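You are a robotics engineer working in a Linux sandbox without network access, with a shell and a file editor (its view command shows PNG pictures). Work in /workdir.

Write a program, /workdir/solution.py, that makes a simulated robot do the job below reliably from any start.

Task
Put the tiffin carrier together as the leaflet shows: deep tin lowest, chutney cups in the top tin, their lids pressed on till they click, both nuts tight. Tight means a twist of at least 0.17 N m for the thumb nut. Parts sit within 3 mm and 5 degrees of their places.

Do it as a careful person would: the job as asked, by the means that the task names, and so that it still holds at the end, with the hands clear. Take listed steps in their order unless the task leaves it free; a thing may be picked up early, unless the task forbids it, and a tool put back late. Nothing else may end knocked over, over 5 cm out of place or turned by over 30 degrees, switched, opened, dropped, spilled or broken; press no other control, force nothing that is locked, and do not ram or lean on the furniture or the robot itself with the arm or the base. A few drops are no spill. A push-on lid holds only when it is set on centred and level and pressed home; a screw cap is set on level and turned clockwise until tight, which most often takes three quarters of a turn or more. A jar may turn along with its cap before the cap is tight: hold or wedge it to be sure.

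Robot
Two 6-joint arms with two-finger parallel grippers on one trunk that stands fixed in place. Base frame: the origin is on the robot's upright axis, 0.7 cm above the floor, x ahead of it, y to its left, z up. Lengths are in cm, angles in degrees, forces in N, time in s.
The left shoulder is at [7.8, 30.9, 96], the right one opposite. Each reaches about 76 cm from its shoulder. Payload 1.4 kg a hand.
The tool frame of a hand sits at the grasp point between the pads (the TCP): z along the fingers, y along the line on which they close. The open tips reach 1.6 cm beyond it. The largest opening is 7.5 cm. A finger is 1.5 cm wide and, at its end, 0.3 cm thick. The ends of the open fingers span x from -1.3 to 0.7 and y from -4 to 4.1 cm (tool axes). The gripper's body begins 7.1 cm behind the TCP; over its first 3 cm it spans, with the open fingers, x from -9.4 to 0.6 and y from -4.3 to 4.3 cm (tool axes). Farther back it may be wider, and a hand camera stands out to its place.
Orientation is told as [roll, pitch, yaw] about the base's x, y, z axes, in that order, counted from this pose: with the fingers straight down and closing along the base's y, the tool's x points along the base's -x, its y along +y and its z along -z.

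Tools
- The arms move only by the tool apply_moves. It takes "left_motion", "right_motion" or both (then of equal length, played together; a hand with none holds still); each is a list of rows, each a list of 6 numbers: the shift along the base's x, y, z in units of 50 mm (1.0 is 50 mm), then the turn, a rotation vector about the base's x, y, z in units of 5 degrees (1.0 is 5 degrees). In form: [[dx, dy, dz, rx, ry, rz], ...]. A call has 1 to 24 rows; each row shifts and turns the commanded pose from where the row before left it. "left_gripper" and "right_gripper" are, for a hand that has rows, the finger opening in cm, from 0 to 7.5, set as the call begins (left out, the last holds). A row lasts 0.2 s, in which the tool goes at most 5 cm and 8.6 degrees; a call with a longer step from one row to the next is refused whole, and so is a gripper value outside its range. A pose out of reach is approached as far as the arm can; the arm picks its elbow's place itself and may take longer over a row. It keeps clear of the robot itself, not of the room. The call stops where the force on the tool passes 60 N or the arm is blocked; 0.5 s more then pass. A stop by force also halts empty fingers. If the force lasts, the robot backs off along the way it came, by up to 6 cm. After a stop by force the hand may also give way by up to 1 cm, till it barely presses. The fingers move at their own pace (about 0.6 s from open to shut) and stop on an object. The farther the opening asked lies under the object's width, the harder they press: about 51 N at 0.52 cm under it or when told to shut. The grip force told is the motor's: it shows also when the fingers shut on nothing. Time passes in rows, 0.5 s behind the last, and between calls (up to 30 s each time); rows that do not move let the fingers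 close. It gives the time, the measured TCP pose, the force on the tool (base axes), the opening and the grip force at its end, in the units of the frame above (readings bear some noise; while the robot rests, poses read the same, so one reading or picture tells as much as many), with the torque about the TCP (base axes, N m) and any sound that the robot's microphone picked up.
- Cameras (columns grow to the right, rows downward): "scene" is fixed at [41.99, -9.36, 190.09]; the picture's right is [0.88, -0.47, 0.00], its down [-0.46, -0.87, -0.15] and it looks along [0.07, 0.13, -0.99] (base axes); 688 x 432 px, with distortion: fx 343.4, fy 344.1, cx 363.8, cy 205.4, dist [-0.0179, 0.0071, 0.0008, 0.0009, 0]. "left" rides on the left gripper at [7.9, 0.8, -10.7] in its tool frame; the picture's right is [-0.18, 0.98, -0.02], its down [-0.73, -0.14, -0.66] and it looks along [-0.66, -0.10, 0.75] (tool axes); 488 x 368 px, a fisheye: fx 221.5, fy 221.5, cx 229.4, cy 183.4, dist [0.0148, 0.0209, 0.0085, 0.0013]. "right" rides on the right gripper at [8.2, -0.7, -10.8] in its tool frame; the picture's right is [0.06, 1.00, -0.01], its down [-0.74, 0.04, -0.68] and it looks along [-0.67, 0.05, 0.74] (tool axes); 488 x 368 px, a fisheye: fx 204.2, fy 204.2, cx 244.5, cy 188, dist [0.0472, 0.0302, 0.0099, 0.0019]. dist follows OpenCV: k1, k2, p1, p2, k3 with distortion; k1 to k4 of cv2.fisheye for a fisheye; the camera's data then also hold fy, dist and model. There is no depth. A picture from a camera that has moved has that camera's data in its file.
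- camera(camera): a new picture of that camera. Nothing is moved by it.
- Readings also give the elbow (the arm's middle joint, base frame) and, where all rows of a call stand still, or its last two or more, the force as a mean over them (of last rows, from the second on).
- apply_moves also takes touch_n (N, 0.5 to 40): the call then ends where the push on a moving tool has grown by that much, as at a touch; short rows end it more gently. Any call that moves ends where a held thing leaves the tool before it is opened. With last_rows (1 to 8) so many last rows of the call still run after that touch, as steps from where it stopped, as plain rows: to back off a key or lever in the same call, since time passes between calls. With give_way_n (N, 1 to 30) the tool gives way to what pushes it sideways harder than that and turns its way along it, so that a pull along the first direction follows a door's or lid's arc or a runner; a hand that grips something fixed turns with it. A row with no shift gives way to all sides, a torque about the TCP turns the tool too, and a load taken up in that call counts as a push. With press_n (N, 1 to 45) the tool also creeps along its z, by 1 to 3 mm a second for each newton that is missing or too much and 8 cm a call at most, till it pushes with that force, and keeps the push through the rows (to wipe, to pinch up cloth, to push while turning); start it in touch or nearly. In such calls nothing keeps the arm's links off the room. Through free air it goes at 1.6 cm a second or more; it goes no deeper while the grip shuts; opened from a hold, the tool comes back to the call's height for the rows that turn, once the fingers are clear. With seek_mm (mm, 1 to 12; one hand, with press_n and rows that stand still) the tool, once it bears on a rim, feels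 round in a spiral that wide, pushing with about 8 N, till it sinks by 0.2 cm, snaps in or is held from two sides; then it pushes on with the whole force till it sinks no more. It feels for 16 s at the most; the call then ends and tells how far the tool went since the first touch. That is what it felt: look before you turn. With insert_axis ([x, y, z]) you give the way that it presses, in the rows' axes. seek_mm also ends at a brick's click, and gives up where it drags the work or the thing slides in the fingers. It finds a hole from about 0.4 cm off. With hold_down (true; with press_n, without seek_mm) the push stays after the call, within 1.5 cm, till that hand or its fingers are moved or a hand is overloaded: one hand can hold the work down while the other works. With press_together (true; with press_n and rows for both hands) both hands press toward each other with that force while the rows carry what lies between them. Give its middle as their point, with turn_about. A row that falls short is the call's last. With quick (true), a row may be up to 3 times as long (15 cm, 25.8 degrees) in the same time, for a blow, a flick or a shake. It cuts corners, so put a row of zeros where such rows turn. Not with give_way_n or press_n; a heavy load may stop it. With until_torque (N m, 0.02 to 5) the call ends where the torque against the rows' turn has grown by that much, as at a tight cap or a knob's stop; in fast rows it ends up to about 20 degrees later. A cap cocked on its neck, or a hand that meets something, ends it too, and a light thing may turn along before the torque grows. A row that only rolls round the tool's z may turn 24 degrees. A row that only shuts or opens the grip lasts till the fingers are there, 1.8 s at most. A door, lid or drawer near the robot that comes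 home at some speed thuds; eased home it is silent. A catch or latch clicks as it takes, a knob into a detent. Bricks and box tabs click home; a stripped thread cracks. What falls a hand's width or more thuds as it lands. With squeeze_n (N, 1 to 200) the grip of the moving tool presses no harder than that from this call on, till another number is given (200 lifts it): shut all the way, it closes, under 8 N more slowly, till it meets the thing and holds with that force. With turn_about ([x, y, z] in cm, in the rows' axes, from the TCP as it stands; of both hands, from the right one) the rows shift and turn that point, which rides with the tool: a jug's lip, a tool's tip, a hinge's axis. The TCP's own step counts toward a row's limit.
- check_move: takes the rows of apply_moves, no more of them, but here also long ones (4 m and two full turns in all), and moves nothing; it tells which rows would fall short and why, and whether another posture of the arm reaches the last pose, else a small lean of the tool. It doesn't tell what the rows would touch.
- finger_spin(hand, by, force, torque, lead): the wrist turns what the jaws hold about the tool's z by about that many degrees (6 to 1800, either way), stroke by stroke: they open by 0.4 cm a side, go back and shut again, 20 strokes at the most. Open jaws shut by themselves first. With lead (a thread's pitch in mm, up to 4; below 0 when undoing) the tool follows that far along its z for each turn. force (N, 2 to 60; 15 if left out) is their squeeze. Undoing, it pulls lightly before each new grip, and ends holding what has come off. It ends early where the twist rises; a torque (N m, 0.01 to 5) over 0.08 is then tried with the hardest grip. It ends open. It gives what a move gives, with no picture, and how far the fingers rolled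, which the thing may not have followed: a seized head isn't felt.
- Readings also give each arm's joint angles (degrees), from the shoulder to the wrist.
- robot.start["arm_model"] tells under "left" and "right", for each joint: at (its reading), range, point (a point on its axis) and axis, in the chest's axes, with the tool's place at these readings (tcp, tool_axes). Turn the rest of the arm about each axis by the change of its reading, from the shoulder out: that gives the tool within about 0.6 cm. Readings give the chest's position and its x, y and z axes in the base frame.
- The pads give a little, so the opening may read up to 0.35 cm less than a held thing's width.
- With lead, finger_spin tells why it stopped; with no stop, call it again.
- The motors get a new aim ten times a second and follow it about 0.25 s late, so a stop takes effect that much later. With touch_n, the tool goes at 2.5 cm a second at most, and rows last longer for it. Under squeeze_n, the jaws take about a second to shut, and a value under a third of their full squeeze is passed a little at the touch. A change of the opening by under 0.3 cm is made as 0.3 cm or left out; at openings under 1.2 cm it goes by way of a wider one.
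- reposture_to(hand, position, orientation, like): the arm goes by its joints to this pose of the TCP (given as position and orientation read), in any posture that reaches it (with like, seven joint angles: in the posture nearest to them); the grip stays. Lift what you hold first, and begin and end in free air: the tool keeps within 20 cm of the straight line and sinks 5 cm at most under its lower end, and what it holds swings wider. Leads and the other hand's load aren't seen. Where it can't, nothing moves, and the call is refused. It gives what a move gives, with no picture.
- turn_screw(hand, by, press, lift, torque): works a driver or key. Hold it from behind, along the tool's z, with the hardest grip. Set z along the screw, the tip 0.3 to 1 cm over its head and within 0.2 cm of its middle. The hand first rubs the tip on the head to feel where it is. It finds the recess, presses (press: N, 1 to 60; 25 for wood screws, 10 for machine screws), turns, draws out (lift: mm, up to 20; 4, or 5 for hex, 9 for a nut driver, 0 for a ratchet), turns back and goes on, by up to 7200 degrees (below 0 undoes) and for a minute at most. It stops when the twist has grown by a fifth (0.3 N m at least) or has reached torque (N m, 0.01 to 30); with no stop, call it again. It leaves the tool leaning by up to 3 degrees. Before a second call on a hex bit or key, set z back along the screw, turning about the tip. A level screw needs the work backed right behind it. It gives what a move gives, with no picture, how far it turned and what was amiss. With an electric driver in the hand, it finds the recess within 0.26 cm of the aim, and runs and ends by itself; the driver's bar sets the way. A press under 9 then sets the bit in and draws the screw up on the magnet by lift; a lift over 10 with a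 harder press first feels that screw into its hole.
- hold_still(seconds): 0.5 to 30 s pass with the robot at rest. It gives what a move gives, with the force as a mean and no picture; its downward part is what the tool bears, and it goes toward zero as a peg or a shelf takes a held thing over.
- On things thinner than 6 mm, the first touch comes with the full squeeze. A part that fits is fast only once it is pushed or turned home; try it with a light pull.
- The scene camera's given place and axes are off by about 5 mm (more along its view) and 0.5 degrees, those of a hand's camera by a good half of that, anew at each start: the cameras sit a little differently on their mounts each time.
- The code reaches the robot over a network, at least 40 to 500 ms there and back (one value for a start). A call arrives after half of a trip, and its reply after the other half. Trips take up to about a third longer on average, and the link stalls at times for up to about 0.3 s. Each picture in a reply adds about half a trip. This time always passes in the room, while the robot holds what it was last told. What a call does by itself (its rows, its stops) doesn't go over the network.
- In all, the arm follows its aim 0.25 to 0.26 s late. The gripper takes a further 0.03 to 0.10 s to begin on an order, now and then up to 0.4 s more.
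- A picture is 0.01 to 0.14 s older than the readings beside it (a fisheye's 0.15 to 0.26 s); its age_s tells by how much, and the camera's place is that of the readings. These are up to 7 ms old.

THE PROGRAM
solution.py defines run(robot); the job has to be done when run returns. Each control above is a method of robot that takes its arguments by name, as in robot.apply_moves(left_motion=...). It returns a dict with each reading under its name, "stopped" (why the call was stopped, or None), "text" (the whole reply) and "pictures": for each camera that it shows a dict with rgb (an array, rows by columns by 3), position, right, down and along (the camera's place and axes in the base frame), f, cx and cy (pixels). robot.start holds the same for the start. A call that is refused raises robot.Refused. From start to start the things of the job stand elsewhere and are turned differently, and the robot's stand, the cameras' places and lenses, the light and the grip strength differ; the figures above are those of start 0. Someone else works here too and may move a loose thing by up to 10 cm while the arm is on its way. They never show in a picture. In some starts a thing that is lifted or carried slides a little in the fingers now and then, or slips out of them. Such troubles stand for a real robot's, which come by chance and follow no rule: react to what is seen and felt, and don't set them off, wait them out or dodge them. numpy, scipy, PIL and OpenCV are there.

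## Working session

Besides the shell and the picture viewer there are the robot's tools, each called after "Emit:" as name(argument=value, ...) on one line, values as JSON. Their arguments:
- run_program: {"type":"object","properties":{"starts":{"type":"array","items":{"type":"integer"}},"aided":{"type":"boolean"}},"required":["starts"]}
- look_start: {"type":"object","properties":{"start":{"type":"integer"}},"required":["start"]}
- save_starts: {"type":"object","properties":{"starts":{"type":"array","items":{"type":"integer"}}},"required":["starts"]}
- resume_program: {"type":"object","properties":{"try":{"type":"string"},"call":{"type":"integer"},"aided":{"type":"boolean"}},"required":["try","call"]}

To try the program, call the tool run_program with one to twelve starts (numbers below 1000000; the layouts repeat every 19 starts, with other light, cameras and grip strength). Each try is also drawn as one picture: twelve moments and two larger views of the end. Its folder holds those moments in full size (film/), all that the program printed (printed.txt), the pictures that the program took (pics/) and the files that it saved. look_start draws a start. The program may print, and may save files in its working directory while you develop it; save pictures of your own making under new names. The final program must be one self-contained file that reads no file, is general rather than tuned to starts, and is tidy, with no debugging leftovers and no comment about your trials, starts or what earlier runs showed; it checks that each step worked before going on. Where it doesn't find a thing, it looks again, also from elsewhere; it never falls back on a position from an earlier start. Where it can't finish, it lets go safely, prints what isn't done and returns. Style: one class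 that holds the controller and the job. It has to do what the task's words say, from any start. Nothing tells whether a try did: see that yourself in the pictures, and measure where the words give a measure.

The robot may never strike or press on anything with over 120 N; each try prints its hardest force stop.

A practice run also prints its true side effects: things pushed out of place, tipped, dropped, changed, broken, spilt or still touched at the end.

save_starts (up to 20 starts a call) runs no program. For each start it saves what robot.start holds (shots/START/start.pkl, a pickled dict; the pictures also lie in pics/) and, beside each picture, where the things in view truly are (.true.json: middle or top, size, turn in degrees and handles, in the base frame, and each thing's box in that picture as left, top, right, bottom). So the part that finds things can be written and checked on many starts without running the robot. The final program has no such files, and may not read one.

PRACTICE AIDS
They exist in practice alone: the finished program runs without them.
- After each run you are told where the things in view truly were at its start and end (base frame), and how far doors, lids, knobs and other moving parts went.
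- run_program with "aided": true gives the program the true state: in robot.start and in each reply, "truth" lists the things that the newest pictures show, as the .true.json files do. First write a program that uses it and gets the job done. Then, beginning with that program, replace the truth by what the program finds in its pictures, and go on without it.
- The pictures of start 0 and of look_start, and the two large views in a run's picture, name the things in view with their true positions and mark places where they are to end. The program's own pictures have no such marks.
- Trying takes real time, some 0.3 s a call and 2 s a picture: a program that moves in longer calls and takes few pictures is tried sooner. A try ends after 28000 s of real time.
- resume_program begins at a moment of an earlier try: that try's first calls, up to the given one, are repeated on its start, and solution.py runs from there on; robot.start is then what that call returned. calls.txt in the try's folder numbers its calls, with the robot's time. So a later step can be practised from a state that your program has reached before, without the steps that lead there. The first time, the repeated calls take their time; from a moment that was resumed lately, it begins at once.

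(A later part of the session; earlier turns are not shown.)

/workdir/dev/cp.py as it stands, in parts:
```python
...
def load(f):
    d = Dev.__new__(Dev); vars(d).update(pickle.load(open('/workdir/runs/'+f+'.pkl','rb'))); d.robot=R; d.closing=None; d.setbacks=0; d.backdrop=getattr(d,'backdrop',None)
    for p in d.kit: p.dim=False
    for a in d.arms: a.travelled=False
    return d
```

```bash
cd /workdir; sed -n 95,150p runs/039_start148/out.txt | cut -c1-220; cat src/b_shapes.py
```

```text
[332] STEP 5 thread ['top tin'] t=396
[332] plan top tin 1 left cost 2.2 tilt 37 0.2s
[337]     follow top tin 0.68/502 0.70/490 moved [-0.01  0.02  0.01] [0.1 0.4 0.1] 
[343]     lower -0.03 of 0.00 in 6 calls miss [-0.11 -0.01] lag [-0.03 -0.14  0.03]
[345]     follow top tin 0.64/481 0.65/482 moved [0.   0.04 0.01] [0.  0.  0.1] 
[350]     lower -0.05 of 0.00 in 5 calls miss [-0.04 -0.01] lag [ 0.07 -0.13  0.15]
[356]     lower 0.17 of 0.00 in 6 calls miss [-0.05 -0.08] lag [ 0.15 -0.24  0.35]
[357]   shut 0.22 55.9
[360]     follow top tin 0.64/256 0.63/253 moved [-0.05 -0.06  0.1 ] [ 1.2 -1.6 -0. ] 
[365]     follow top tin 0.64/415 0.66/409 moved [-0.02  0.08  0.05] [0.1 0.5 0.4] 
[365]     follow frame 0.41/1028 0.40/988 0.41/985 moved [-0.02 -0.01 -0.  ] [ 0.  -0.  -0.1] 
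[375]     lower -0.01 of 0.00 in 10 calls miss [-0.05 -0.06 -0.02 -0.06] lag [-0.21  0.25 -0.36]
[378]     follow top tin 0.68/493 0.70/478 moved [-0.    0.04  0.04] [ 0.   0.1 -0.3] 
[378]     follow frame 0.45/950 0.46/898 0.46/899 moved [-0.   -0.02  0.  ] [-0.   0.  -0.2] 
[398]     shake [-0.63  0.53 -1.3 ]
[409]     lower 2.31 of 2.40 in 31 calls miss [-0.1   0.14 -0.15  0.15] lag [-0.61  0.43  0.36]
[412]     lower 0.11 of 0.15 in 3 calls miss [-0.14  0.03 -0.19  0.04] lag [-0.72  0.35  0.91]
[416]     follow frame 0.39/974 0.44/1010 0.44/1030 moved [-0.27  0.1  -0.  ] [0.  0.  1.4] 
[416]     follow top tin 0.60/440 0.61/454 moved [0.02 0.02 0.01] [ 0.1 -0.   0.4] 
[416]   seat error top tin [ 0.16 -0.03] z/s 9.63
[416] top tin     true [42.7, -6.6, 85.9] -97.0 0 err [0.55 0.13 0.14] yaw -1.0 tilt 0.4
[416] frame       true [42.6, -6.6, 81.8] -97.0 0 err [0.58 0.14 0.22] yaw -0.2 tilt 0.1
[423]     follow frame 0.50/1620 0.51/1545 moved [ 0.02  0.   -0.  ] [-0.   0.   0.1] 
[423]     follow top tin 0.64/756 0.64/762 moved [ 0. -0. -0.] [-0.  0.  0.] 
[423]   seat error top tin [ 0.07 -0.01] z/s 9.64
[423] top tin     true [42.7, -6.6, 85.9] -97.0 0 err [0.55 0.12 0.15] yaw -0.2 tilt 0.3
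[423] frame       true [42.6, -6.6, 81.8] -97.0 0 err [0.6  0.15 0.22] yaw -0.1 tilt 0.1
[424] CHECKPOINT 05
[424] STEP 6 put_cup [2] t=495
[424] plan cup 9 right cost 2.0 tilt 10 0.5s
[424] plan cup 10 right cost 2.0 tilt 10 0.4s
[424] plan cup 11 right cost 2.1 tilt 10 0.5s
[429]     follow cup 0.32/99 0.34/93 0.34/99 0.33/100 moved [0.03 0.07 0.02] [-0.4  0.   0. ] 
[436]     lower 0.05 of 0.00 in 7 calls miss [ 0.04 -0.08] lag [ 0.06 -0.12  0.16]
[438]     follow cup 0.37/101 0.39/96 0.37/111 0.37/101 moved [-0.   -0.03  0.  ] [ 0.1 -0.1  0. ] 
[444]     lower 0.09 of 0.00 in 6 calls miss [-0.01  0.02] lag [ 0.05 -0.02  0.22]
[448]     lower 0.03 of 0.00 in 4 calls miss [-0.05 -0.  ] lag [ 0.04 -0.    0.11]
[449]   shut 3.59 26.7
[452]     follow cup 0.41/73 0.41/74 0.42/74 0.42/77 moved [-0.01  0.1  -0.08] [-0.3 -1.6  0.3] 
[458]     follow cup 0.55/100 0.56/100 moved [-0.13 -0.01  0.1 ] [ 0.   0.5 -0.2] 
[458]     follow frame 0.51/1659 0.52/1662 moved [ 0.01 -0.01  0.  ] [-0.  0.  0.] 
[467]     lower 0.24 of 0.00 in 9 calls miss [ 0.01 -0.11] lag [ 0.05 -0.11 -0.01]
[470]     follow cup 0.60/80 0.61/78 moved [-0.03 -0.01  0.01] [-0.1  0.5 -0.1] 
[470]     follow frame 0.54/1676 0.54/1680 moved [0.   0.02 0.  ] [ 0. -0. -0.] 
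[485]     lower 0.53 of 0.70 in 15 calls miss [0.04 0.12] lag [-0.04  0.03  1.18]
[489]     follow frame 0.55/1665 0.55/1655 moved [-0.02  0.03  0.  ] [ 0.  -0.   0.2] 
[489]   seat error cup [0.09 0.08] z/s 10.43
[489] cup         true [39.7, -6.3, 85.6] -83.0 1 err [0.52 0.25 0.32] yaw 75.8 tilt 0.8
[489] frame       true [42.6, -6.6, 81.8] -97.0 0 err [0.59 0.16 0.24] yaw 0.1 tilt 0.1
[496]     follow frame 0.52/1786 0.53/1786 moved [ 0.01 -0.02  0.  ] [ 0.  -0.  -0.1] 
[496]     follow cup 0.41/106 0.40/104 0.42/110 0.40/101 moved [-0.02  0.01  0.02] [ 0.1 -0.   0. ] 
[496]   seat error cup [0.11 0.23] z/s 10.59
[496] cup         true [39.7, -6.3, 85.6] -85.0 0 err [0.39 0.25 0.47] yaw 77.7 tilt 1.3
[496] frame       true [42.6, -6.6, 81.8] -97.0 0 err [0.6  0.14 0.24] yaw 0.0 tilt 0.1
[497] CHECKPOINT 06
[497] STEP 7 put_cup [1] t=576
# ---------------------------------------------------------------- shapes of the parts and of the hand

SPAN = 6.95  # from the carrier's axis to a rod
TINS = ('deep tin', 'shallow tin', 'top tin')
LUGGED = TINS + ('tiffin lid',)
KIT = ('frame', 'top tin', 'tiffin lid', 'deep tin', 'shallow tin', 'handle') + 3 * ('cup lid',) + 3 * ('cup',) + 2 * ('nut',)
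HEIGHT = {'frame': 16.0, 'deep tin': 5.6, 'shallow tin': 3.85, 'top tin': 5.0, 'tiffin lid': 2.48,
          'handle': 4.93, 'cup': 3.1, 'cup lid': 0.87, 'nut': 1.35}
# How high each part sits on the finished carrier.
STACK = {'deep tin': 0.95, 'shallow tin': 6.17, 'top tin': 9.67, 'tiffin lid': 14.1, 'handle': 14.87, 'nut': 15.2}
FRAME = Record(disc=5.8, top=1.27, rod=0.275, tab=1.14, tab_end=8.0, tab_top=0.3)
TIN = Record(rim=5.86, mouth=5.64, wall=5.76, foot=0.5, band=1.57, floor=0.7, lug_drop=0.78, lug=0.81, hole=0.37)
SEAT = Record(out=3.17, inner=2.03, outer=2.25, top=1.12)
LID = Record(rim=5.84, top=0.78, dish=4.33, dish_top=0.72, lug=0.85, lug_top=0.77, knob=0.9, plug=5.55)
HANDLE = Record(tab_top=0.32, half=1.01, hole=0.35, post=3.45, post_half=0.72, bar=0.68, bar_level=4.22)
CUP = Record(rim=1.95, mouth=1.78, wall=1.9)
CAP = Record(rim=2.13, foot=2.13, rest=2.58)
NUT = Record(head=1.2, neck=0.5, boss=0.68, hole=0.37, rest=15.7, drop=0.3)
# The points by which a part is lined up: the holes for the rods, or else its middle.
MARKS = {kind: np.array([[SPAN, 0, z], [-SPAN, 0, z]]) for kind, z in (
    *((tin, HEIGHT[tin] - TIN.lug_drop) for tin in TINS), ('tiffin lid', LID.lug_top), ('handle', HANDLE.tab_top))}
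MARKS.update({kind: np.zeros((1, 3)) for kind in ('cup', 'cup lid', 'nut')})
# How wide a part is where it is held, and how hard it is squeezed.
GRIPS = {**dict.fromkeys(TINS, (0.27, 200)), 'frame': (0.5, 200), 'tiffin lid': (1.9, 200), 'handle': (1.5, 200),
         'cup': (3.8, 28), 'cup lid': (4.1, 14), 'nut': (2.4, 25)}
# Parts that can be stood up when they lie on their side: how far along their axis they are held for that,
# how wide they are there, how high their axis then lies, and at what lean they may be let go.
FALLEN = {'handle': Record(middle=2.0, width=0.3, height=0.9, lean=10),
          'cup': Record(middle=1.55, width=3.8, height=1.9, lean=22),
          'nut': Record(middle=0.92, width=2.4, height=1.2, lean=22)}
TOPPLED = 65  # the lean from which on a part counts as lying on its side
# How far from its seat a small part may seem once it has gone in: sideways and upward.
ENTERED = {'cup': (0.75, 0.25), 'cup lid': (0.7, 0.25), 'nut': (0.55, 0.7)}
# The same once it is let go: sideways, downward, upward, and by its lean. A lid may yet lean on its cup.
SEATED = {'cup lid': (0.4, -0.5, 0.56, 13), 'nut': (0.75, -0.9, 0.7, 15)}
TILTS = (0, 10, 18, 25, 31, 37, 43, 49, 54)  # by which the fingers may point forward
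BACK_TILT = 45  # by which they may point backward
NUT_OPENING, LUG_OPENING = 3.7, 2.6
PITCH = 0.1
FREE_TURNS = 4.0  # that a nut makes before it can meet the handle
STROKE_STEP = 3
# Twists as the arm feels them, in N m. They include its friction, and leave a margin over the 0.17 asked for.
SNUG, SLIPPING, TIGHT = 0.18, 0.27, 0.37
HAND_GAP, HANDLE_GAP = 4.0, 0.9  # that the hand at a nut keeps from the other hand and from the handle
# Pairs of to-and-fro strokes that free a part which has caught: x, y and yaw in its own axes.
SHAKES = (((0, 0.3, 2.5), (0, -0.3, 2.5)), ((0.5, 0, 0), (0, 0.5, 0)), ((0.35, 0.35, 1.5), (0.35, -0.35, 1.5)))
RELEASE = 0.7  # by how much the fingers open to let go
# Cross-sections of a finger, as its z, its thickness and the x of its far edge.
FINGER = np.array([(1.55, 0.2, -0.55), (-1.4, 0.66, -2.9), (-5.13, 2.22, -5.9), (-6.4, 2.38, -7.0)])
FINGER_BACK = 0.74
FINGERTIP = np.array([0.3, 0, 1.55])


def arc(centre, radius, step, sign=0, middle=0.0, half=180.0):
    """Points and tangents of a level arc. Sign 1 tells that its inside is brighter, -1 its outside."""
    count = max(4, round(2 * half * DEG * round(radius, 1) / step))
    out = heading(middle + half * ((2 * np.arange(count) + 1) / count - 1))
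    return np.asarray(centre) + radius * out, np.cross(UP, out), sign, 1.0


def line(start, end, step):
    start, run = np.array(start, float), np.subtract(end, start)
    count = max(2, round(round(float(norm(run)), 1) / step))
    return start + np.outer((np.arange(count) + 0.5) / count, run), np.tile(unit(run), (count, 1)), 0, 1.0


def flanks(start, end, radius, eye, step):
    """The two lines that bound a cylinder, seen from the eye."""
    start, end = np.array(start, float), np.array(end, float)
    axis = unit(end - start)
    sight = eye - start - axis * ((eye - start) @ axis)
    near = min(0.9, radius / norm(sight))
    offsets = [radius * unit(near * unit(sight) + side * math.sqrt(1 - near ** 2) * np.cross(axis, unit(sight)))
               for side in (1, -1)]
    return [line(start + offset, end + offset, step) for offset in offsets]


def faint(edges, trust=0.35):
    """Marks edges that often fail to show, as where steel mirrors what lies around it."""
    return [(*edge[:3], trust) for edge in edges]


def seat_places():
    return SEAT.out * heading([30, 150, 270])


def outline(kind, eye, step, dull=False):
    """The edges that a part may show to an eye, in the part's own axes. Steel is dull where it mirrors no light."""
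    facing, top = bearing(eye), HEIGHT[kind]
    sidelong = eye[2] - top < 0.22 * norm(eye)

    def rim(radius, z, sign=0):
        return arc([0, 0, z], radius, step, sign)

    def brim(outer, inner):
        """A bright ring, which from afar or from the side shows as a single edge."""
        if dull or sidelong or step > 0.42:
            return [arc([0, 0, top], (3 * outer + inner) / 4, step if sidelong else step / 2)]
        return [rim(outer, top, 1), rim(inner, top, -1)]

    def foot(radius, z, half=60):
        return arc([0, 0, z], radius, step, 0, facing, half)

    def wall(radius, low, high):
        return flanks([0, 0, low], [0, 0, high], radius, eye, step)

    def lugs(z, radius, hole, half=115):
        return [edge for side in (1, -1) for edge in (
            arc([side * SPAN, 0, z], radius, 0.6 * step, 0, 90 - 90 * side, half),
            arc([side * SPAN, 0, z], hole, 0.6 * step))]

    if kind == 'frame':
        edges = [rim(FRAME.disc, FRAME.top)] + faint([foot(FRAME.disc, 0, 50)])
        for side in (1, -1):
            x, z = side * SPAN, FRAME.tab_top
            edges += flanks([x, 0, 1.2], [x, 0, 12], FRAME.rod, eye, 1.5 * step)
            edges += flanks([x, 0, 12], [x, 0, top - 0.1], FRAME.rod, eye, 0.7 * step)
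            edges += [arc([x, 0, top], 0.8 * FRAME.rod, step, 0, bearing([x, 0, 0] - eye), 40),
                      line([side * FRAME.tab_end, -0.6, z], [side * FRAME.tab_end, 0.6, z], step)]
            edges += [line([side * 6, y, z], [side * 7.5, y, z], step) for y in (FRAME.tab, -FRAME.tab)]
        return edges
    if kind in TINS:
        edges = brim(TIN.rim, TIN.mouth) + lugs(top - TIN.lug_drop, TIN.lug, TIN.hole)
        edges += faint([foot(TIN.rim, top - TIN.band), arc([0, 0, 0.85], TIN.mouth, 2 * step, 0, facing + 180, 100)])
        edges += faint([foot(TIN.wall, TIN.foot)], 0.5) + wall(TIN.wall, 0.7, top - TIN.band) + wall(TIN.rim, top - 1.4, top - 0.2)
        if kind == 'top tin':
            edges += faint([arc(seat + z * UP, radius, step, sign, bearing(eye - seat) + side, 85)
                            for seat in seat_places() for radius, z, sign, side in (
                                (SEAT.inner, SEAT.top, 1, 0), (SEAT.outer, TIN.floor, -1, 0),
                                (SEAT.inner, TIN.floor, 1, 180), (SEAT.outer, SEAT.top, -1, 180))])
        return edges
    if kind == 'tiffin lid':
        edges = [rim(LID.knob, top)] + wall(LID.knob, 1.5, top - 0.15) + lugs(LID.lug_top, LID.lug, TIN.hole)
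        if eye[2] - LID.top < 0.1 * norm(eye):
            return edges + [arc(LID.top * UP, LID.rim, 2 * step), foot(LID.plug, 0)] + wall(LID.plug, 0, 0.5)
        return edges + [rim(LID.rim, LID.top), rim(LID.dish, LID.dish_top)]
    if kind == 'handle':
        z = HANDLE.tab_top
        edges = lugs(z, HANDLE.half, HANDLE.hole, 90)
        edges += flanks([-3.2, 0, HANDLE.bar_level], [3.2, 0, HANDLE.bar_level], HANDLE.bar, eye, step)
        for side, flank in itertools.product((1, -1), repeat=2):
            x, y = side * HANDLE.post, flank * HANDLE.post_half
            edges += [line([side * 3.7, flank * HANDLE.half, z], [side * 6.3, flank * HANDLE.half, z], step),
                      line([x, y, 0.5], [x, y, top - 0.2], step), line([x, 0, top], [x, y, top], step)]
        return edges
    if kind == 'cup':
        floor = [arc(0.15 * UP, CUP.mouth, step, 0, facing + 180, 70)] if dull else []
        return brim(CUP.rim, CUP.mouth) + faint([foot(CUP.wall, 0)] + wall(CUP.wall, 0.2, top - 0.3) + floor, 0.6)
    if kind == 'cup lid':
        return [rim(CAP.rim, top), foot(CAP.foot, 0, 70)] + wall(CAP.foot, 0.1, top - 0.1)
    edges = wall(NUT.head, NUT.neck, top)
    if eye[2] < -0.2 * norm(eye):
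        return [rim(NUT.head, NUT.neck), foot(NUT.head, top, 70), rim(NUT.hole, 0), rim(NUT.boss, 0)] + edges
    return [rim(NUT.head - 0.04, top), foot(NUT.head, NUT.neck, 70), rim(NUT.hole, top), foot(NUT.boss, 0)] + edges


def hallmark(kind):
    """The level edges by which a part is first noticed from above: its rim, or the handle's bar."""
    edges = outline(kind, 1000 * UP, 0.1)
    return {'handle': edges[4:6], 'tiffin lid': edges[-2:]}.get(kind, edges[:1])


def solids(kind):
    """A part as upright tubes: x, y, inner radius, outer radius, lowest z and highest z."""
    top = HEIGHT[kind]

    def pair(x, *tube):
        return [(x, 0, *tube), (-x, 0, *tube)]

    if kind == 'frame':
        tubes = [(0, 0, 0, 5.7, 0, 1.0)] + pair(SPAN, 0, FRAME.rod, 0, top) + pair(SPAN, 0, 1.05, 0, 0.25)
    elif kind in TINS:
        tubes = [(0, 0, TIN.mouth, 5.74, TIN.foot, top - 0.03), (0, 0, 0, 5.4, 0, 0.55)]
        tubes += pair(SPAN, 0.4, 0.75, top - 1, top - 0.85)
    elif kind == 'tiffin lid':
        tubes = [(0, 0, 0, 5.7, 0, 0.65), (0, 0, 0, 0.8, 0.65, top - 0.05)] + pair(SPAN, 0.4, 0.75, 0.6, 0.72)
    elif kind == 'handle':
        tubes = [(x, 0, 0, 0.55, 3.7, 4.75) for x in np.linspace(-3, 3, 9)]
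        tubes += [(x, y, 0, 0.15, 0, 4.8) for x in (3.45, -3.45) for y in (-0.5, -0.25, 0, 0.25, 0.5)]
        tubes += pair(4.5, 0, 0.9, 0, 0.25) + pair(5.7, 0, 0.9, 0, 0.25) + pair(SPAN, 0.4, 0.9, 0, 0.25)
    elif kind == 'cup':
        tubes = [(0, 0, 1.8, 1.87, 0, top - 0.03), (0, 0, 0, 1.8, 0, 0.1)]
    elif kind == 'cup lid':
        tubes = [(0, 0, 0, 2.08, 0, top - 0.05)]
    else:
        tubes = [(0, 0, 0, 1.17, NUT.neck, top - 0.03), (0, 0, 0, NUT.boss, 0, NUT.neck)]
    return np.array(tubes, float)


def skin(x, y, _, outer, low, high):
    """Points all over the outside of a tube."""
    return np.vstack([arc([x, y, z], outer, 0.6)[0] for z in np.linspace(low, high, 1 + round(high - low))])


SOLIDS = {kind: solids(kind) for kind in HEIGHT}
SKINS = {kind: [skin(*tube) for tube in tubes] for kind, tubes in SOLIDS.items()}
RADIUS = {kind: np.max(norm(tubes[:, :2]) + tubes[:, 3]) for kind, tubes in SOLIDS.items()}


def hidden(points, eye, tubes):
    """Which points lie behind the tubes, seen from the eye."""
    sight = (eye - points)[:, None]
    start = points[:, None, :2] - tubes[:, :2]
    skip = 0.2 / norm(sight)
    inner, outer, low, high = tubes[:, 2:].T
    square, along = np.sum(sight[..., :2] ** 2, -1) + 1e-9, np.sum(start * sight[..., :2], -1)
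    root = along ** 2 - square * (np.sum(start ** 2, -1) - outer ** 2)
    result = False
    for side in (1, -1):
        reach = (side * np.sqrt(root.clip(0)) - along) / square
        z = points[:, 2:] + reach * sight[..., 2]
        result = result | (root > 0) & (reach > skip) & (reach < 1) & (z > low) & (z < high)
    reach = (high - points[:, 2:]) / (sight[..., 2] + 1e-9)
    radius = norm(start + reach[..., None] * sight[..., :2])
    return np.any(result | (reach > skip) & (reach < 1) & (radius >= inner) & (radius < outer), 1)


def distance_to(points, tubes):
    """How far each point is from the nearest tube."""
    inner, outer, low, high = tubes[:, 2:].T
    radius = np.hypot(points[:, :1] - tubes[:, 0], points[:, 1:2] - tubes[:, 1])
    sideways = np.maximum(radius - outer, inner - radius).clip(0)
    upright = np.maximum(points[:, 2:] - high, low - points[:, 2:]).clip(0)
    return np.hypot(sideways, upright).min(1)


def obstacle(frame, tubes):
    """Tubes at a pose, with a ball around them."""
    low, high = tubes[:, 4].min(), tubes[:, 5].max()
    radius = math.hypot((high - low) / 2, np.max(norm(tubes[:, :2]) + tubes[:, 3]))
    return inverse(frame), tubes, carry(frame, (low + high) / 2 * UP), radius


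def finger_outline(width, eye):
    """The fingers' edges as their own camera sees them, in the tool's axes."""
    edges = []
    for side in (1, -1):
        back = [[FINGER_BACK, side * (width / 2 + y), z] for y, z in ((0.22, 1.05), (0.66, -1.4), (2.22, -5.13))]
        edges += [line(start, end, 0.25) for start, end in zip(back, back[1:])]
        edges.append(line([FINGER_BACK, side * width / 2, 1.3], [FINGER_BACK, side * (width / 2 + 0.15), 1.3], 1))
        if width > 3.5 and width / 2 - side * eye[1] > 1:
            edges.append(line([-1.2, side * (width / 2 - 0.05), 0.43], [-4.9, side * (width / 2 + 0.17), -3.63], 0.3))
    return edges


def hand_blocks(width, mount):
    """The hand as blocks in the tool's axes, each given by its corners, indexed along its three sides."""
    def box(xs, ys, zs):
        return np.array(list(itertools.product(xs, ys, zs)), float).reshape(2, 2, 2, 3)

    blocks = [np.array([[[[x, side * (width / 2 + y), z] for y in (0, thick)] for x in (FINGER_BACK, far)]
                        for z, thick, far in sections])
              for side in (1, -1) for sections in zip(FINGER, FINGER[1:])]
    blocks += [box((-9.4, 0.7), (-4.4, 4.4), (-6.6, -10)), box((-7.6, -1.2), (-3.2, 3.2), (-10, -20)),
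               box((-9.5, 0.7), (-5.2, 5.2), (-18, -30))]
    camera = carry(mount, box((-1.3, 1.3), (-1.3, 1.3), (-2.4, 0.2)))
    stalk = box((0, 1), (-0.5, 0.5), (-0.5, 0.5))
    stalk[0] += [-1.5, 0, -12.2]
    stalk[1] += camera.mean((0, 1, 2)) - [1, 0, 0]
    return blocks + [camera, stalk]


def hand_tubes(width, mount):
    """The hand and its wrist, more roughly, as tubes along the tool's z."""
    tubes = [(x, side * (width / 2 + y), 0, radius, low, high) for side in (1, -1) for x, y, radius, low, high in (
        (-0.3, 0.1, 0.9, -1, 1.6), (-1.2, 0.3, 1.7, -3.5, -1), (-2.5, 0.6, 3.0, -6.6, -3.5))]
    x, y, z = mount[:3, 3]
    return np.array(tubes + [(-4.4, 0, 0, 6.0, -10, -6.6), (-4.4, 0, 0, 4.0, -14, -10), (-4.4, 0, 0, 6.5, -28, -14),
                             (x + 0.7, y, 0, 1.8, z - 2.5, z + 1), (x / 2, y, 0, x / 2, z - 2, z - 0.5)])


def block_surface(corners, spacing):
    """Points on the faces of a block."""
    counts = [2 + int(norm(np.diff(corners, axis=axis)).max() / spacing) for axis in range(3)]
    weights = [np.linspace([1, 0], [0, 1], count) for count in counts]
    outside = np.ones(counts, bool)
    outside[1:-1, 1:-1, 1:-1] = False
    return np.einsum('ai,bj,ck,ijkd->abcd', *weights, corners)[outside]
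```

```bash
cd /workdir/dev; cat tr.py; OMP_NUM_THREADS=1 python tr.py 039_start148 "top tin,frame" 400 2200 2>&1 | awk 'NR%3==0' | cut -c1-200 | tail -70
```

```text
import pickle,sys
L=pickle.load(open(f'/workdir/runs/{sys.argv[1]}/log.pkl','rb')); names=sys.argv[2].split(','); a=int(sys.argv[3]) if sys.argv[3:] else 0; b=int(sys.argv[4]) if sys.argv[4:] else 99999
last=None
for i,(n,kw,rep) in enumerate(L):
    if n=='camera' and a<=i<=b:
        o=' | '.join('%s %s y%d t%d'%(t['name'][-6:],t['centre'],t['yaw'],t['tilt']) for t in rep['truth'] if any(k in t['name'] for k in names) and t['centre'][2]>(float(sys.argv[5]) if sys.argv[5:] else 80))
        if o!=last: print(i,o)
        last=o
1071  frame [43.6, -7.0, 81.9] y-102 t1
1350  frame [43.7, -7.0, 81.8] y-102 t0
1435  frame [43.9, -7.0, 81.8] y-103 t0
1505  frame [44.0, -7.0, 81.8] y-102 t0
1707  frame [43.9, -7.1, 81.8] y-104 t0
1813  frame [43.7, -7.3, 81.8] y-104 t0
1893  frame [43.5, -7.3, 81.8] y-105 t0
1989  frame [43.4, -7.0, 81.8] y-99 t0
2089  frame [43.7, -7.2, 81.8] y-106 t0
```

```bash
cd /workdir; sed -n 306,402p runs/039_start148/out.txt | cut -c1-200
```

```text
[984] STEP 12 thread ['tiffin lid'] t=1160
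[984] plan tiffin lid 2 left cost 2.9 tilt 49 0.1s
[989]     follow tiffin lid 0.44/459 0.46/460 0.47/459 moved [-0.17  0.07  0.11] [-0.9 -0.7 -1.7] 
[997]     lower 0.10 of 0.00 in 8 calls miss [-0.02  0.03] lag [ 0.09 -0.12  0.03]
[999]     follow tiffin lid 0.32/484 0.43/480 0.42/485 moved [ 0.01  0.23 -0.05] [ 0.5  0.5 -0.9] 
[1005]     lower 0.09 of 0.00 in 6 calls miss [-0.03 -0.2 ] lag [ 0.14 -0.38  0.15]
[1010]     lower 0.14 of 0.00 in 5 calls miss [-0.06  0.08] lag [ 0.18 -0.17  0.1 ]
[1011]   shut 1.98 56.1
[1014]     follow tiffin lid 0.33/315 0.61/297 0.89/269 moved [ 0.57 -0.04  0.22] [ 4.4  6.1 -4.8] 
[1020]     follow tiffin lid 0.16/418 0.27/415 0.32/290 0.32/279 moved [-0.02 -0.09  0.46] [-4.6  0.4 -1.2] 
[1020]     follow frame 0.47/2450 0.47/2295 0.47/2298 moved [-0.02  0.   -0.  ] [ 0. -0.  0.] 
[1030]     lower -0.23 of 0.00 in 10 calls miss [ 0.19 -0.25  0.22 -0.26] lag [ 0.22 -0.18  0.51]
[1033]     follow tiffin lid 0.21/459 0.34/493 0.35/509 0.39/485 moved [-0.68  0.38  0.61] [ 3.6 -5.6 -6.9] 
[1033]     follow frame 0.45/2186 0.45/2174 0.45/2183 moved [-0.02 -0.   -0.  ] [ 0. -0.  0.] 
[1042]     shake [ 0.2  -0.12 -0.11]
[1051]     shake [-0.05 -0.03  0.11]
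[1054]     shake [-0.08  0.08  0.09]
[1056]     lower -1.37 of 1.44 in 23 calls miss [ 0.03 -0.23  0.01 -0.23] lag [ 0.67 -0.38  1.54]
[1060]     follow frame 0.29/2156 0.38/2069 0.39/2140 moved [ 0.38 -0.23 -0.  ] [ 0.   0.  -0.4] 
[1060]     follow tiffin lid 0.05/477 0.28/499 0.35/432 moved [0.04 0.36 0.47] [-2.6  0.9  4.5] 
[1060]   seat error tiffin lid [0.86 3.66] z/s 17.39
[1060] tiffin lid  true [43.1, -7.0, 89.1] -79.0 1 err [0.42 0.74 3.27] yaw -13.4 tilt 3.9
[1060] frame       true [43.0, -6.8, 81.8] -97.0 0 err [0.61 0.06 0.22] yaw -0.4 tilt 0.1
[1069]     lower -1.04 of 0.00 in 8 calls miss [ 0.27 -0.09  0.4  -0.1 ] lag [ 1.08 -0.07  1.94]
[1072]     follow tiffin lid 0.30/396 0.29/426 0.42/420 0.37/307 moved [0.93 0.01 0.05] [ 0.2 -1.7 -2.7] 
[1072]     follow frame 0.24/2174 0.35/2209 0.37/2180 moved [ 0.59 -0.17 -0.01] [-0.   0.  -4.9] 
[1083]  !! stopped in row 7 (left hand): the held thing left the tool; the commanded pose is now the measured one stopped in row 7 (left hand): the held thing left the tool; the commanded pose is now 
[1083]   seat error tiffin lid [1.58 1.99] z/s 16.03
[1083] tiffin lid  true [43.8, -7.1, 89.0] -84.0 0 err [-0.62 -0.18  2.04] yaw -22.4 tilt 3.6
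[1083] frame       true [43.7, -7.0, 81.8] -102.0 0 err [0.52 0.11 0.21] yaw -0.2 tilt 0.2
Setback: stopped in row 7 (left hand): the held thing left the tool; the commanded pose is now the measured one
[1121]     follow frame 0.26/6189 0.27/6171 0.26/6173 moved [ 0.06 -0.06  0.  ] [ 0.   0.  -0.1] 
[1121]     follow handle 0.60/927 0.61/921 moved [-0.01 -0.01 -0.02] [ 0.2 -0.1 -0. ] 
[1121]     follow nut 0.65/163 0.68/163 moved [-0.   -0.02 -0.02] [-0.  -0.1  0. ] 
[1121]     follow nut 0.63/164 0.65/164 moved [-0.02  0.01 -0.01] [ 0.1 -0.   0. ] 
[1121]   discover tiffin lid False
[1124]     follow frame 0.40/1161 0.43/1082 0.43/1080 moved [ 0. -0. -0.] [-0.  -0.  -0.3] 
[1124]     follow tiffin lid 0.37/394 0.37/383 0.41/392 0.62/409 moved [ 0.17  0.06 -0.12] [ 0.3  0.9 19.3] 
[1124]   seat error tiffin lid [ 2.45 -0.02] z/s 14.06
[1124] tiffin lid  true [43.8, -7.1, 89.0] -84.0 0 err [0.68 0.06 0.11] yaw 0.6 tilt 0.4
[1124] frame       true [43.7, -7.0, 81.8] -102.0 0 err [0.58 0.06 0.21] yaw -0.7 tilt 0.2
[1128]     follow frame 0.56/1068 0.55/1065 moved [-0.    0.01 -0.  ] [ 0. -0.  0.] 
[1128]     follow tiffin lid 0.61/414 0.61/414 moved [ 0.    0.   -0.01] [ 0. -0. -0.] 
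[1128]   seat error tiffin lid [ 2.34 -0.01] z/s 14.08
[1128] tiffin lid  true [43.8, -7.1, 89.0] -84.0 0 err [0.64 0.08 0.14] yaw 0.3 tilt 0.3
[1128] frame       true [43.7, -7.0, 81.8] -102.0 0 err [0.59 0.08 0.21] yaw -0.6 tilt 0.2
[1128] plan tiffin lid 2 right cost 1.8 tilt 18 0.2s
[1132]     follow tiffin lid 0.54/364 0.55/364 moved [-0.01  0.    0.02] [-0.2  0.3 -0.1] 
[1139]     lower 0.07 of 0.00 in 7 calls miss [-0.02  0.02] lag [-0.16  0.01  0.1 ]
[1141]     follow tiffin lid 0.56/335 0.57/334 moved [ 0.01 -0.03 -0.01] [ 0.2  0.1 -0. ] 
[1146]     lower 0.16 of 0.00 in 5 calls miss [-0.07 -0.04] lag [-0.25 -0.05 -0.2 ]
[1152]     lower 0.11 of 0.00 in 6 calls miss [-0.03  0.04] lag [-0.2   0.06  0.08]
[1153]   shut 1.98 56.0
[1156]     follow tiffin lid 0.60/345 0.60/348 moved [-0.05 -0.02 -0.  ] [-0.3  0.5 -0.6] 
[1161]     follow tiffin lid 0.60/557 0.59/561 moved [ 0.04 -0.    0.  ] [ 0.3 -0.   0.2] 
[1161]     follow frame 0.32/1125 0.34/1009 0.34/991 moved [ 0.03 -0.02 -0.  ] [0.  0.  0.1] 
[1167]     lower 0.18 of 0.00 in 6 calls miss [-0.06 -0.12 -0.09 -0.12] lag [-0.6  -0.29 -1.02]
[1170]     follow tiffin lid 0.59/554 0.57/560 moved [-0.01 -0.   -0.01] [-0. -0. -0.] 
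[1170]     follow frame 0.33/1101 0.36/1035 0.37/1030 moved [ 0.06 -0.08 -0.  ] [ 0.   0.  -0.3] 
[1190]     lower 1.25 of 1.44 in 20 calls miss [0.06 0.04 0.08 0.04] lag [-0.51 -0.11  0.36]
[1194]     follow frame 0.37/1230 0.39/1224 0.39/1239 moved [-0.11  0.09  0.  ] [ 0. -0.  0.] 
[1194]     follow tiffin lid 0.58/507 0.56/513 moved [-0.   -0.01  0.01] [ 0.1  0.1 -0. ] 
[1194]   seat error tiffin lid [0.09 0.07] z/s 14.17
[1194] tiffin lid  true [43.6, -7.1, 89.0] -102.0 0 err [0.69 0.09 0.22] yaw -0.7 tilt 0.2
[1194] frame       true [43.7, -7.1, 81.8] -102.0 0 err [0.57 0.18 0.21] yaw -0.7 tilt 0.2
[1201]     follow frame 0.44/1803 0.45/1792 0.45/1789 moved [ 0.01 -0.02 -0.  ] [ 0.  -0.   0.1] 
[1201]     follow tiffin lid 0.52/579 0.53/552 moved [ 0. -0. -0.] [-0.1 -0.  -0. ] 
[1201]   seat error tiffin lid [0.08 0.06] z/s 14.12
[1201] tiffin lid  true [43.6, -7.1, 89.0] -102.0 0 err [0.65 0.09 0.17] yaw -0.7 tilt 0.4
[1201] frame       true [43.7, -7.1, 81.8] -102.0 0 err [0.59 0.15 0.21] yaw -0.6 tilt 0.2
[1202] CHECKPOINT 12
[1202] STEP 13 thread ['handle'] t=1437
[1202] plan handle 5 right cost 2.0 tilt 18 0.1s
[1207]     follow handle 0.56/199 0.70/152 moved [-0.22  0.06  0.25] [-0.7 -0.4 -0.5] 
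[1215]     lower 0.20 of 0.00 in 8 calls miss [-0.01 -0.01] lag [-0.18 -0.1  -0.01]
[1217]     follow handle 0.68/219 0.66/183 moved [ 0.06 -0.06 -0.02] [0.2 0.4 0.1] 
[1223]     lower 0.53 of 0.00 in 6 calls miss [-0.28  0.05] lag [-0.26  0.02 -0.25]
[1228]     lower -0.03 of 0.00 in 5 calls miss [-0.07  0.1 ] lag [-0.09  0.08  0.14]
[1229]   shut 1.28 55.9
[1232]     follow handle 0.60/142 0.62/141 moved [-0.05 -0.09 -0.06] [ 1.  -0.1 -0.4] 
[1237]     follow handle 0.55/297 0.71/294 moved [-0.05  0.07 -0.39] [0.9 0.1 0.7] 
[1237]     follow frame 0.50/1735 0.49/1740 0.50/1729 moved [-0.    0.01  0.  ] [0.  0.  0.2] 
[1243]     lower 0.03 of 0.00 in 6 calls miss [ 0.09 -0.03  0.03 -0.02] lag [-0.08 -0.08  0.17]
[1246]     follow handle 0.77/302 moved [ 0.   -0.01  0.01] [-0.  -0.  -0.1] 
[1246]     follow frame 0.49/1721 0.50/1708 0.50/1711 moved [0.01 0.01 0.  ] [0.  0.  0.2] 
[1260]     lower 0.95 of 1.13 in 14 calls miss [0.01 0.04 0.   0.04] lag [-0.2  -0.1   0.86]
[1264]     follow frame 0.51/1723 0.52/1704 moved [-0.  0.  0.] [-0.  -0.  -0.1] 
[1264]     follow handle 0.69/273 0.69/287 moved [-0.01  0.   -0.01] [-0.1  0.   0. ] 
[1264]   seat error handle [0.05 0.16] z/s 14.96
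[1264] handle      true [43.6, -7.0, 91.1] 78.0 2 err [0.66 0.1  0.08] yaw -0.0 tilt 1.5
[1264] frame       true [43.7, -7.1, 81.8] -102.0 0 err [0.58 0.18 0.21] yaw -0.2 tilt 0.2
[1271]     follow frame 0.54/1878 0.54/1891 moved [0.01 0.01 0.  ] [-0.  0.  0.] 
[1271]     follow handle 0.71/333 0.69/346 moved [-0.01 -0.01 -0.  ] [ 0.   0.1 -0. ] 
[1271]   seat error handle [0.1  0.01] z/s 14.87
[1271] handle      true [43.7, -7.0, 91.0] 77.0 0 err [0.63 0.05 0.1 ] yaw 0.2 tilt 0.1
[1271] frame       true [43.7, -7.1, 81.8] -102.0 0 err [0.59 0.19 0.21] yaw -0.2 tilt 0.2
[1272] CHECKPOINT 13
```

```bash
cd /workdir/dev; cat > t95.py <<'EOF'
import pickle,sys
L=pickle.load(open(f'/workdir/runs/{sys.argv[1]}/log.pkl','rb'))
names=set()
last=None
for i,(n,kw,rep) in enumerate(L):
    if n=='camera':
        names|={t['name'] for t in rep['truth']}
        o=' | '.join('%s y%d z%.1f t%d'%(t['name'],t['yaw'],t['centre'][2],t['tilt']) for t in rep['truth'] if any(k in t['name'] for k in ('tin','frame')) and 'tiffin lid' not in t['name'])
        if o!=last and i>int(sys.argv[2]): print(i,o)
        last=o
print(names)
EOF
OMP_NUM_THREADS=1 python t95.py 039_start148 400 | cut -c1-200 | tail -70; ls /workdir/runs/039_start148 | head -30
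```

```text
415 tiffin frame y-97 z81.8 t0 | deep tiffin tin y83 z77.7 t0 | shallow tiffin tin y-97 z81.9 t0 | top tiffin tin y-97 z85.9 t0 | tin board y-103 z74.4 t0
429 tiffin frame y-97 z81.8 t0 | deep tiffin tin y83 z77.7 t0 | shallow tiffin tin y-97 z81.9 t0 | top tiffin tin y-97 z85.9 t0
457 tiffin frame y-97 z81.8 t0 | deep tiffin tin y83 z77.7 t0 | shallow tiffin tin y-97 z81.9 t0 | top tiffin tin y-97 z85.9 t0 | tin board y-103 z74.4 t0
623 tiffin frame y-97 z81.8 t0 | deep tiffin tin y83 z77.7 t0 | shallow tiffin tin y-97 z81.9 t0 | top tiffin tin y-97 z85.9 t0
651 tiffin frame y-97 z81.8 t0 | deep tiffin tin y83 z77.7 t0 | shallow tiffin tin y-97 z81.9 t0 | top tiffin tin y-97 z85.9 t0 | tin board y-103 z74.4 t0
698 tiffin frame y-97 z81.8 t0 | deep tiffin tin y83 z77.7 t0 | shallow tiffin tin y-97 z81.9 t0 | top tiffin tin y-97 z85.9 t0
726 tiffin frame y-97 z81.8 t0 | deep tiffin tin y83 z77.7 t0 | shallow tiffin tin y-97 z81.9 t0 | top tiffin tin y-97 z85.9 t0 | tin board y-103 z74.4 t0
790 tiffin frame y-97 z81.8 t0 | deep tiffin tin y83 z77.7 t0 | shallow tiffin tin y-97 z81.9 t0 | top tiffin tin y-97 z85.9 t0
818 tiffin frame y-97 z81.8 t0 | deep tiffin tin y83 z77.7 t0 | shallow tiffin tin y-97 z81.9 t0 | top tiffin tin y-97 z85.9 t0 | tin board y-103 z74.4 t0
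888 tiffin frame y-97 z81.8 t0 | deep tiffin tin y83 z77.7 t0 | shallow tiffin tin y-97 z81.9 t0 | top tiffin tin y-97 z85.9 t0
920 tiffin frame y-97 z81.8 t0 | deep tiffin tin y83 z77.7 t0 | shallow tiffin tin y-97 z81.9 t0 | top tiffin tin y-97 z85.9 t0 | tin board y-103 z74.4 t0
1059 tiffin frame y-97 z81.8 t0 | deep tiffin tin y83 z77.7 t0 | shallow tiffin tin y-97 z81.9 t0 | top tiffin tin y-97 z86.0 t1 | tin board y-103 z74.4 t0
1071 tiffin frame y-102 z81.9 t1 | deep tiffin tin y78 z77.7 t1 | shallow tiffin tin y-102 z82.0 t1 | top tiffin tin y-101 z86.3 t4 | tin board y-103 z74.4 t0
1089 tiffin frame y-102 z81.8 t0 | deep tiffin tin y78 z77.7 t0 | shallow tiffin tin y-102 z81.9 t0 | top tiffin tin y-102 z85.9 t0
1092 tiffin frame y-102 z81.8 t0 | deep tiffin tin y78 z77.7 t0 | shallow tiffin tin y-102 z81.9 t0 | top tiffin tin y-102 z85.9 t0 | tin board y-103 z74.4 t0
1108 tiffin frame y-102 z81.8 t0 | deep tiffin tin y78 z77.7 t0 | shallow tiffin tin y-102 z81.9 t0 | top tiffin tin y-102 z85.9 t0
1117 tiffin frame y-102 z81.8 t0 | deep tiffin tin y78 z77.7 t0 | shallow tiffin tin y-102 z81.9 t0 | top tiffin tin y-102 z85.9 t0 | tin board y-103 z74.4 t0
1156 tiffin frame y-102 z81.8 t0 | deep tiffin tin y78 z77.7 t0 | shallow tiffin tin y-102 z81.9 t0 | top tiffin tin y-102 z89.0 t1 | tin board y-103 z74.4 t0
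1160 tiffin frame y-102 z81.8 t0 | deep tiffin tin y78 z77.7 t0 | shallow tiffin tin y-102 z81.9 t0 | top tiffin tin y-121 z88.8 t2 | tin board y-103 z74.4 t0
1169 tiffin frame y-102 z81.8 t0 | deep tiffin tin y78 z77.7 t0 | shallow tiffin tin y-102 z81.9 t0 | top tiffin tin y-121 z88.1 t1 | tin board y-103 z74.4 t0
1193 tiffin frame y-102 z81.8 t0 | deep tiffin tin y78 z77.7 t0 | shallow tiffin tin y-102 z81.9 t0 | top tiffin tin y-121 z85.9 t0 | tin board y-103 z74.4 t0
1207 tiffin frame y-102 z81.8 t0 | deep tiffin tin y78 z77.7 t0 | shallow tiffin tin y-102 z81.9 t0 | top tiffin tin y-121 z85.9 t0
1236 tiffin frame y-102 z81.8 t0 | deep tiffin tin y78 z77.7 t0 | shallow tiffin tin y-102 z81.9 t0 | top tiffin tin y-121 z85.9 t0 | tin board y-103 z74.4 t0
1407 tiffin frame y-102 z81.8 t0 | deep tiffin tin y78 z77.7 t0 | shallow tiffin tin y-103 z81.9 t0 | top tiffin tin y-121 z85.9 t0 | tin board y-103 z74.4 t0
1414 tiffin frame y-103 z81.8 t0 | deep tiffin tin y78 z77.7 t0 | shallow tiffin tin y-103 z81.9 t0 | top tiffin tin y-121 z85.9 t0 | tin board y-103 z74.4 t0
1428 tiffin frame y-103 z81.8 t0 | deep tiffin tin y78 z77.7 t0 | shallow tiffin tin y-103 z81.9 t0 | top tiffin tin y-122 z85.9 t0 | tin board y-103 z74.4 t0
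1442 tiffin frame y-103 z81.8 t0 | deep tiffin tin y77 z77.7 t0 | shallow tiffin tin y-103 z81.9 t0 | top tiffin tin y-122 z85.9 t0 | tin board y-103 z74.4 t0
1463 tiffin frame y-103 z81.8 t0 | deep tiffin tin y77 z77.7 t0 | shallow tiffin tin y-103 z81.9 t0 | top tiffin tin y-121 z85.9 t0 | tin board y-103 z74.4 t0
1505 tiffin frame y-102 z81.8 t0 | deep tiffin tin y77 z77.7 t0 | shallow tiffin tin y-103 z81.9 t0 | top tiffin tin y-121 z85.9 t0 | tin board y-103 z74.4 t0
1538 tiffin frame y-102 z81.8 t0 | deep tiffin tin y77 z77.7 t0 | shallow tiffin tin y-103 z81.9 t0 | top tiffin tin y-121 z85.9 t0
1568 tiffin frame y-102 z81.8 t0 | deep tiffin tin y77 z77.7 t0 | shallow tiffin tin y-103 z81.9 t0 | top tiffin tin y-121 z85.9 t0 | tin board y-103 z74.4 t0
1613 tiffin frame y-102 z81.8 t0 | deep tiffin tin y77 z77.7 t0 | shallow tiffin tin y-103 z81.9 t0 | top tiffin tin y-122 z85.9 t0 | tin board y-103 z74.4 t0
1620 tiffin frame y-103 z81.8 t0 | deep tiffin tin y77 z77.7 t0 | shallow tiffin tin y-103 z81.9 t0 | top tiffin tin y-122 z85.9 t0 | tin board y-103 z74.4 t0
1707 tiffin frame y-104 z81.8 t0 | deep tiffin tin y77 z77.7 t0 | shallow tiffin tin y-103 z81.9 t0 | top tiffin tin y-122 z85.9 t0 | tin board y-103 z74.4 t0
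1715 tiffin frame y-104 z81.8 t0 | deep tiffin tin y77 z77.7 t0 | shallow tiffin tin y-104 z81.9 t0 | top tiffin tin y-122 z85.9 t0 | tin board y-103 z74.4 t0
1813 tiffin frame y-104 z81.8 t0 | deep tiffin tin y76 z77.7 t0 | shallow tiffin tin y-104 z81.9 t0 | top tiffin tin y-123 z85.9 t0 | tin board y-103 z74.4 t0
1883 tiffin frame y-105 z81.8 t0 | deep tiffin tin y76 z77.7 t0 | shallow tiffin tin y-105 z81.9 t1 | top tiffin tin y-123 z85.9 t1 | tin board y-103 z74.4 t0
1893 tiffin frame y-105 z81.8 t0 | deep tiffin tin y75 z77.7 t1 | shallow tiffin tin y-105 z81.9 t1 | top tiffin tin y-123 z85.9 t1 | tin board y-103 z74.4 t0
1925 tiffin frame y-99 z81.8 t0 | deep tiffin tin y82 z77.7 t0 | shallow tiffin tin y-99 z81.9 t1 | top tiffin tin y-117 z85.9 t1 | tin board y-103 z74.4 t0
1972 tiffin frame y-99 z81.8 t0 | deep tiffin tin y82 z77.7 t0 | shallow tiffin tin y-99 z81.9 t0 | top tiffin tin y-117 z85.9 t0 | tin board y-103 z74.4 t0
2028 tiffin frame y-104 z81.8 t0 | deep tiffin tin y76 z77.7 t0 | shallow tiffin tin y-104 z81.9 t0 | top tiffin tin y-123 z85.9 t0 | tin board y-103 z74.4 t0
2037 tiffin frame y-104 z81.8 t0 | deep tiffin tin y76 z77.7 t0 | shallow tiffin tin y-105 z81.9 t0 | top tiffin tin y-123 z85.9 t0 | tin board y-103 z74.4 t0
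2063 tiffin frame y-105 z81.8 t0 | deep tiffin tin y76 z77.6 t0 | shallow tiffin tin y-105 z81.9 t0 | top tiffin tin y-123 z85.9 t0 | tin board y-103 z74.4 t0
2089 tiffin frame y-106 z81.8 t0 | deep tiffin tin y75 z77.7 t0 | shallow tiffin tin y-106 z81.9 t0 | top tiffin tin y-124 z85.9 t0 | tin board y-103 z74.4 t0
2103 tiffin frame y-105 z81.8 t0 | deep tiffin tin y76 z77.7 t0 | shallow tiffin tin y-105 z81.9 t0 | top tiffin tin y-123 z85.9 t0 | tin board y-103 z74.4 t0
{'checked cloth', 'brown carton back bottom flap', 'yellow t-shirt', 'tin board', 'tiffin handle', 'tiffin leaflet', 'tiffin frame', 'thumb nut', 'top tiffin tin', 'tiffin lid', 'deep tiffin tin', 'sh
calls.txt
cp_01.pkl
cp_02.pkl
cp_03.pkl
cp_04.pkl
cp_05.pkl
cp_06.pkl
cp_07.pkl
cp_08.pkl
cp_09.pkl
cp_10.pkl
cp_11.pkl
cp_12.pkl
cp_13.pkl
cp_14.pkl
cp_15.pkl
cp_16.pkl
cp_17.pkl
cp_18.pkl
cp_19.pkl
film
film.png
log.pkl
out.txt
ov_0004.jpg
ov_0007.jpg
ov_0010.jpg
ov_0013.jpg
ov_0016.jpg
ov_0019.jpg
```

```bash
cd /workdir/runs/039_start148; ls ov_* | awk -F'[_.]' '$2>=985 && $2<=1075' | tr '\n' ' '; rm -f /tmp/m.png; cd /workdir/dev; cat mont.py; F=$(ls /workdir/runs/039_start148/ov_* | awk -F'ov_' '{n=$2+0} n>=997 && n<=1034'); python mont.py /tmp/m.png 3 0.9 $F
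```

```text
ov_0989.jpg ov_0999.jpg ov_1014.jpg ov_1019.jpg ov_1020.jpg ov_1032.jpg ov_1033.jpg ov_1059.jpg ov_1060.jpg ov_1071.jpg ov_1072.jpg import sys
from PIL import Image
def mont(files, out, cols=2, scale=1.5, crop=None):
    ims=[Image.open(f).convert('RGB') for f in files]
    if crop: ims=[i.crop(crop) for i in ims]
    ims=[i.resize((int(i.width*scale),int(i.height*scale)),Image.BICUBIC) for i in ims]
    w=max(i.width for i in ims);h=max(i.height for i in ims)
    W=Image.new('RGB',(w*cols,h*((len(ims)+cols-1)//cols)))
    for k,i in enumerate(ims): W.paste(i,(w*(k%cols),h*(k//cols)))
    W.save(out)
if __name__=='__main__':
    out,cols,scale=sys.argv[1],int(sys.argv[2]),float(sys.argv[3])
    a=sys.argv[4:];crop=None
    if ',' in a[0]: crop=tuple(map(int,a[0].split(',')));a=a[1:]
    mont(a,out,cols,scale,crop)
```

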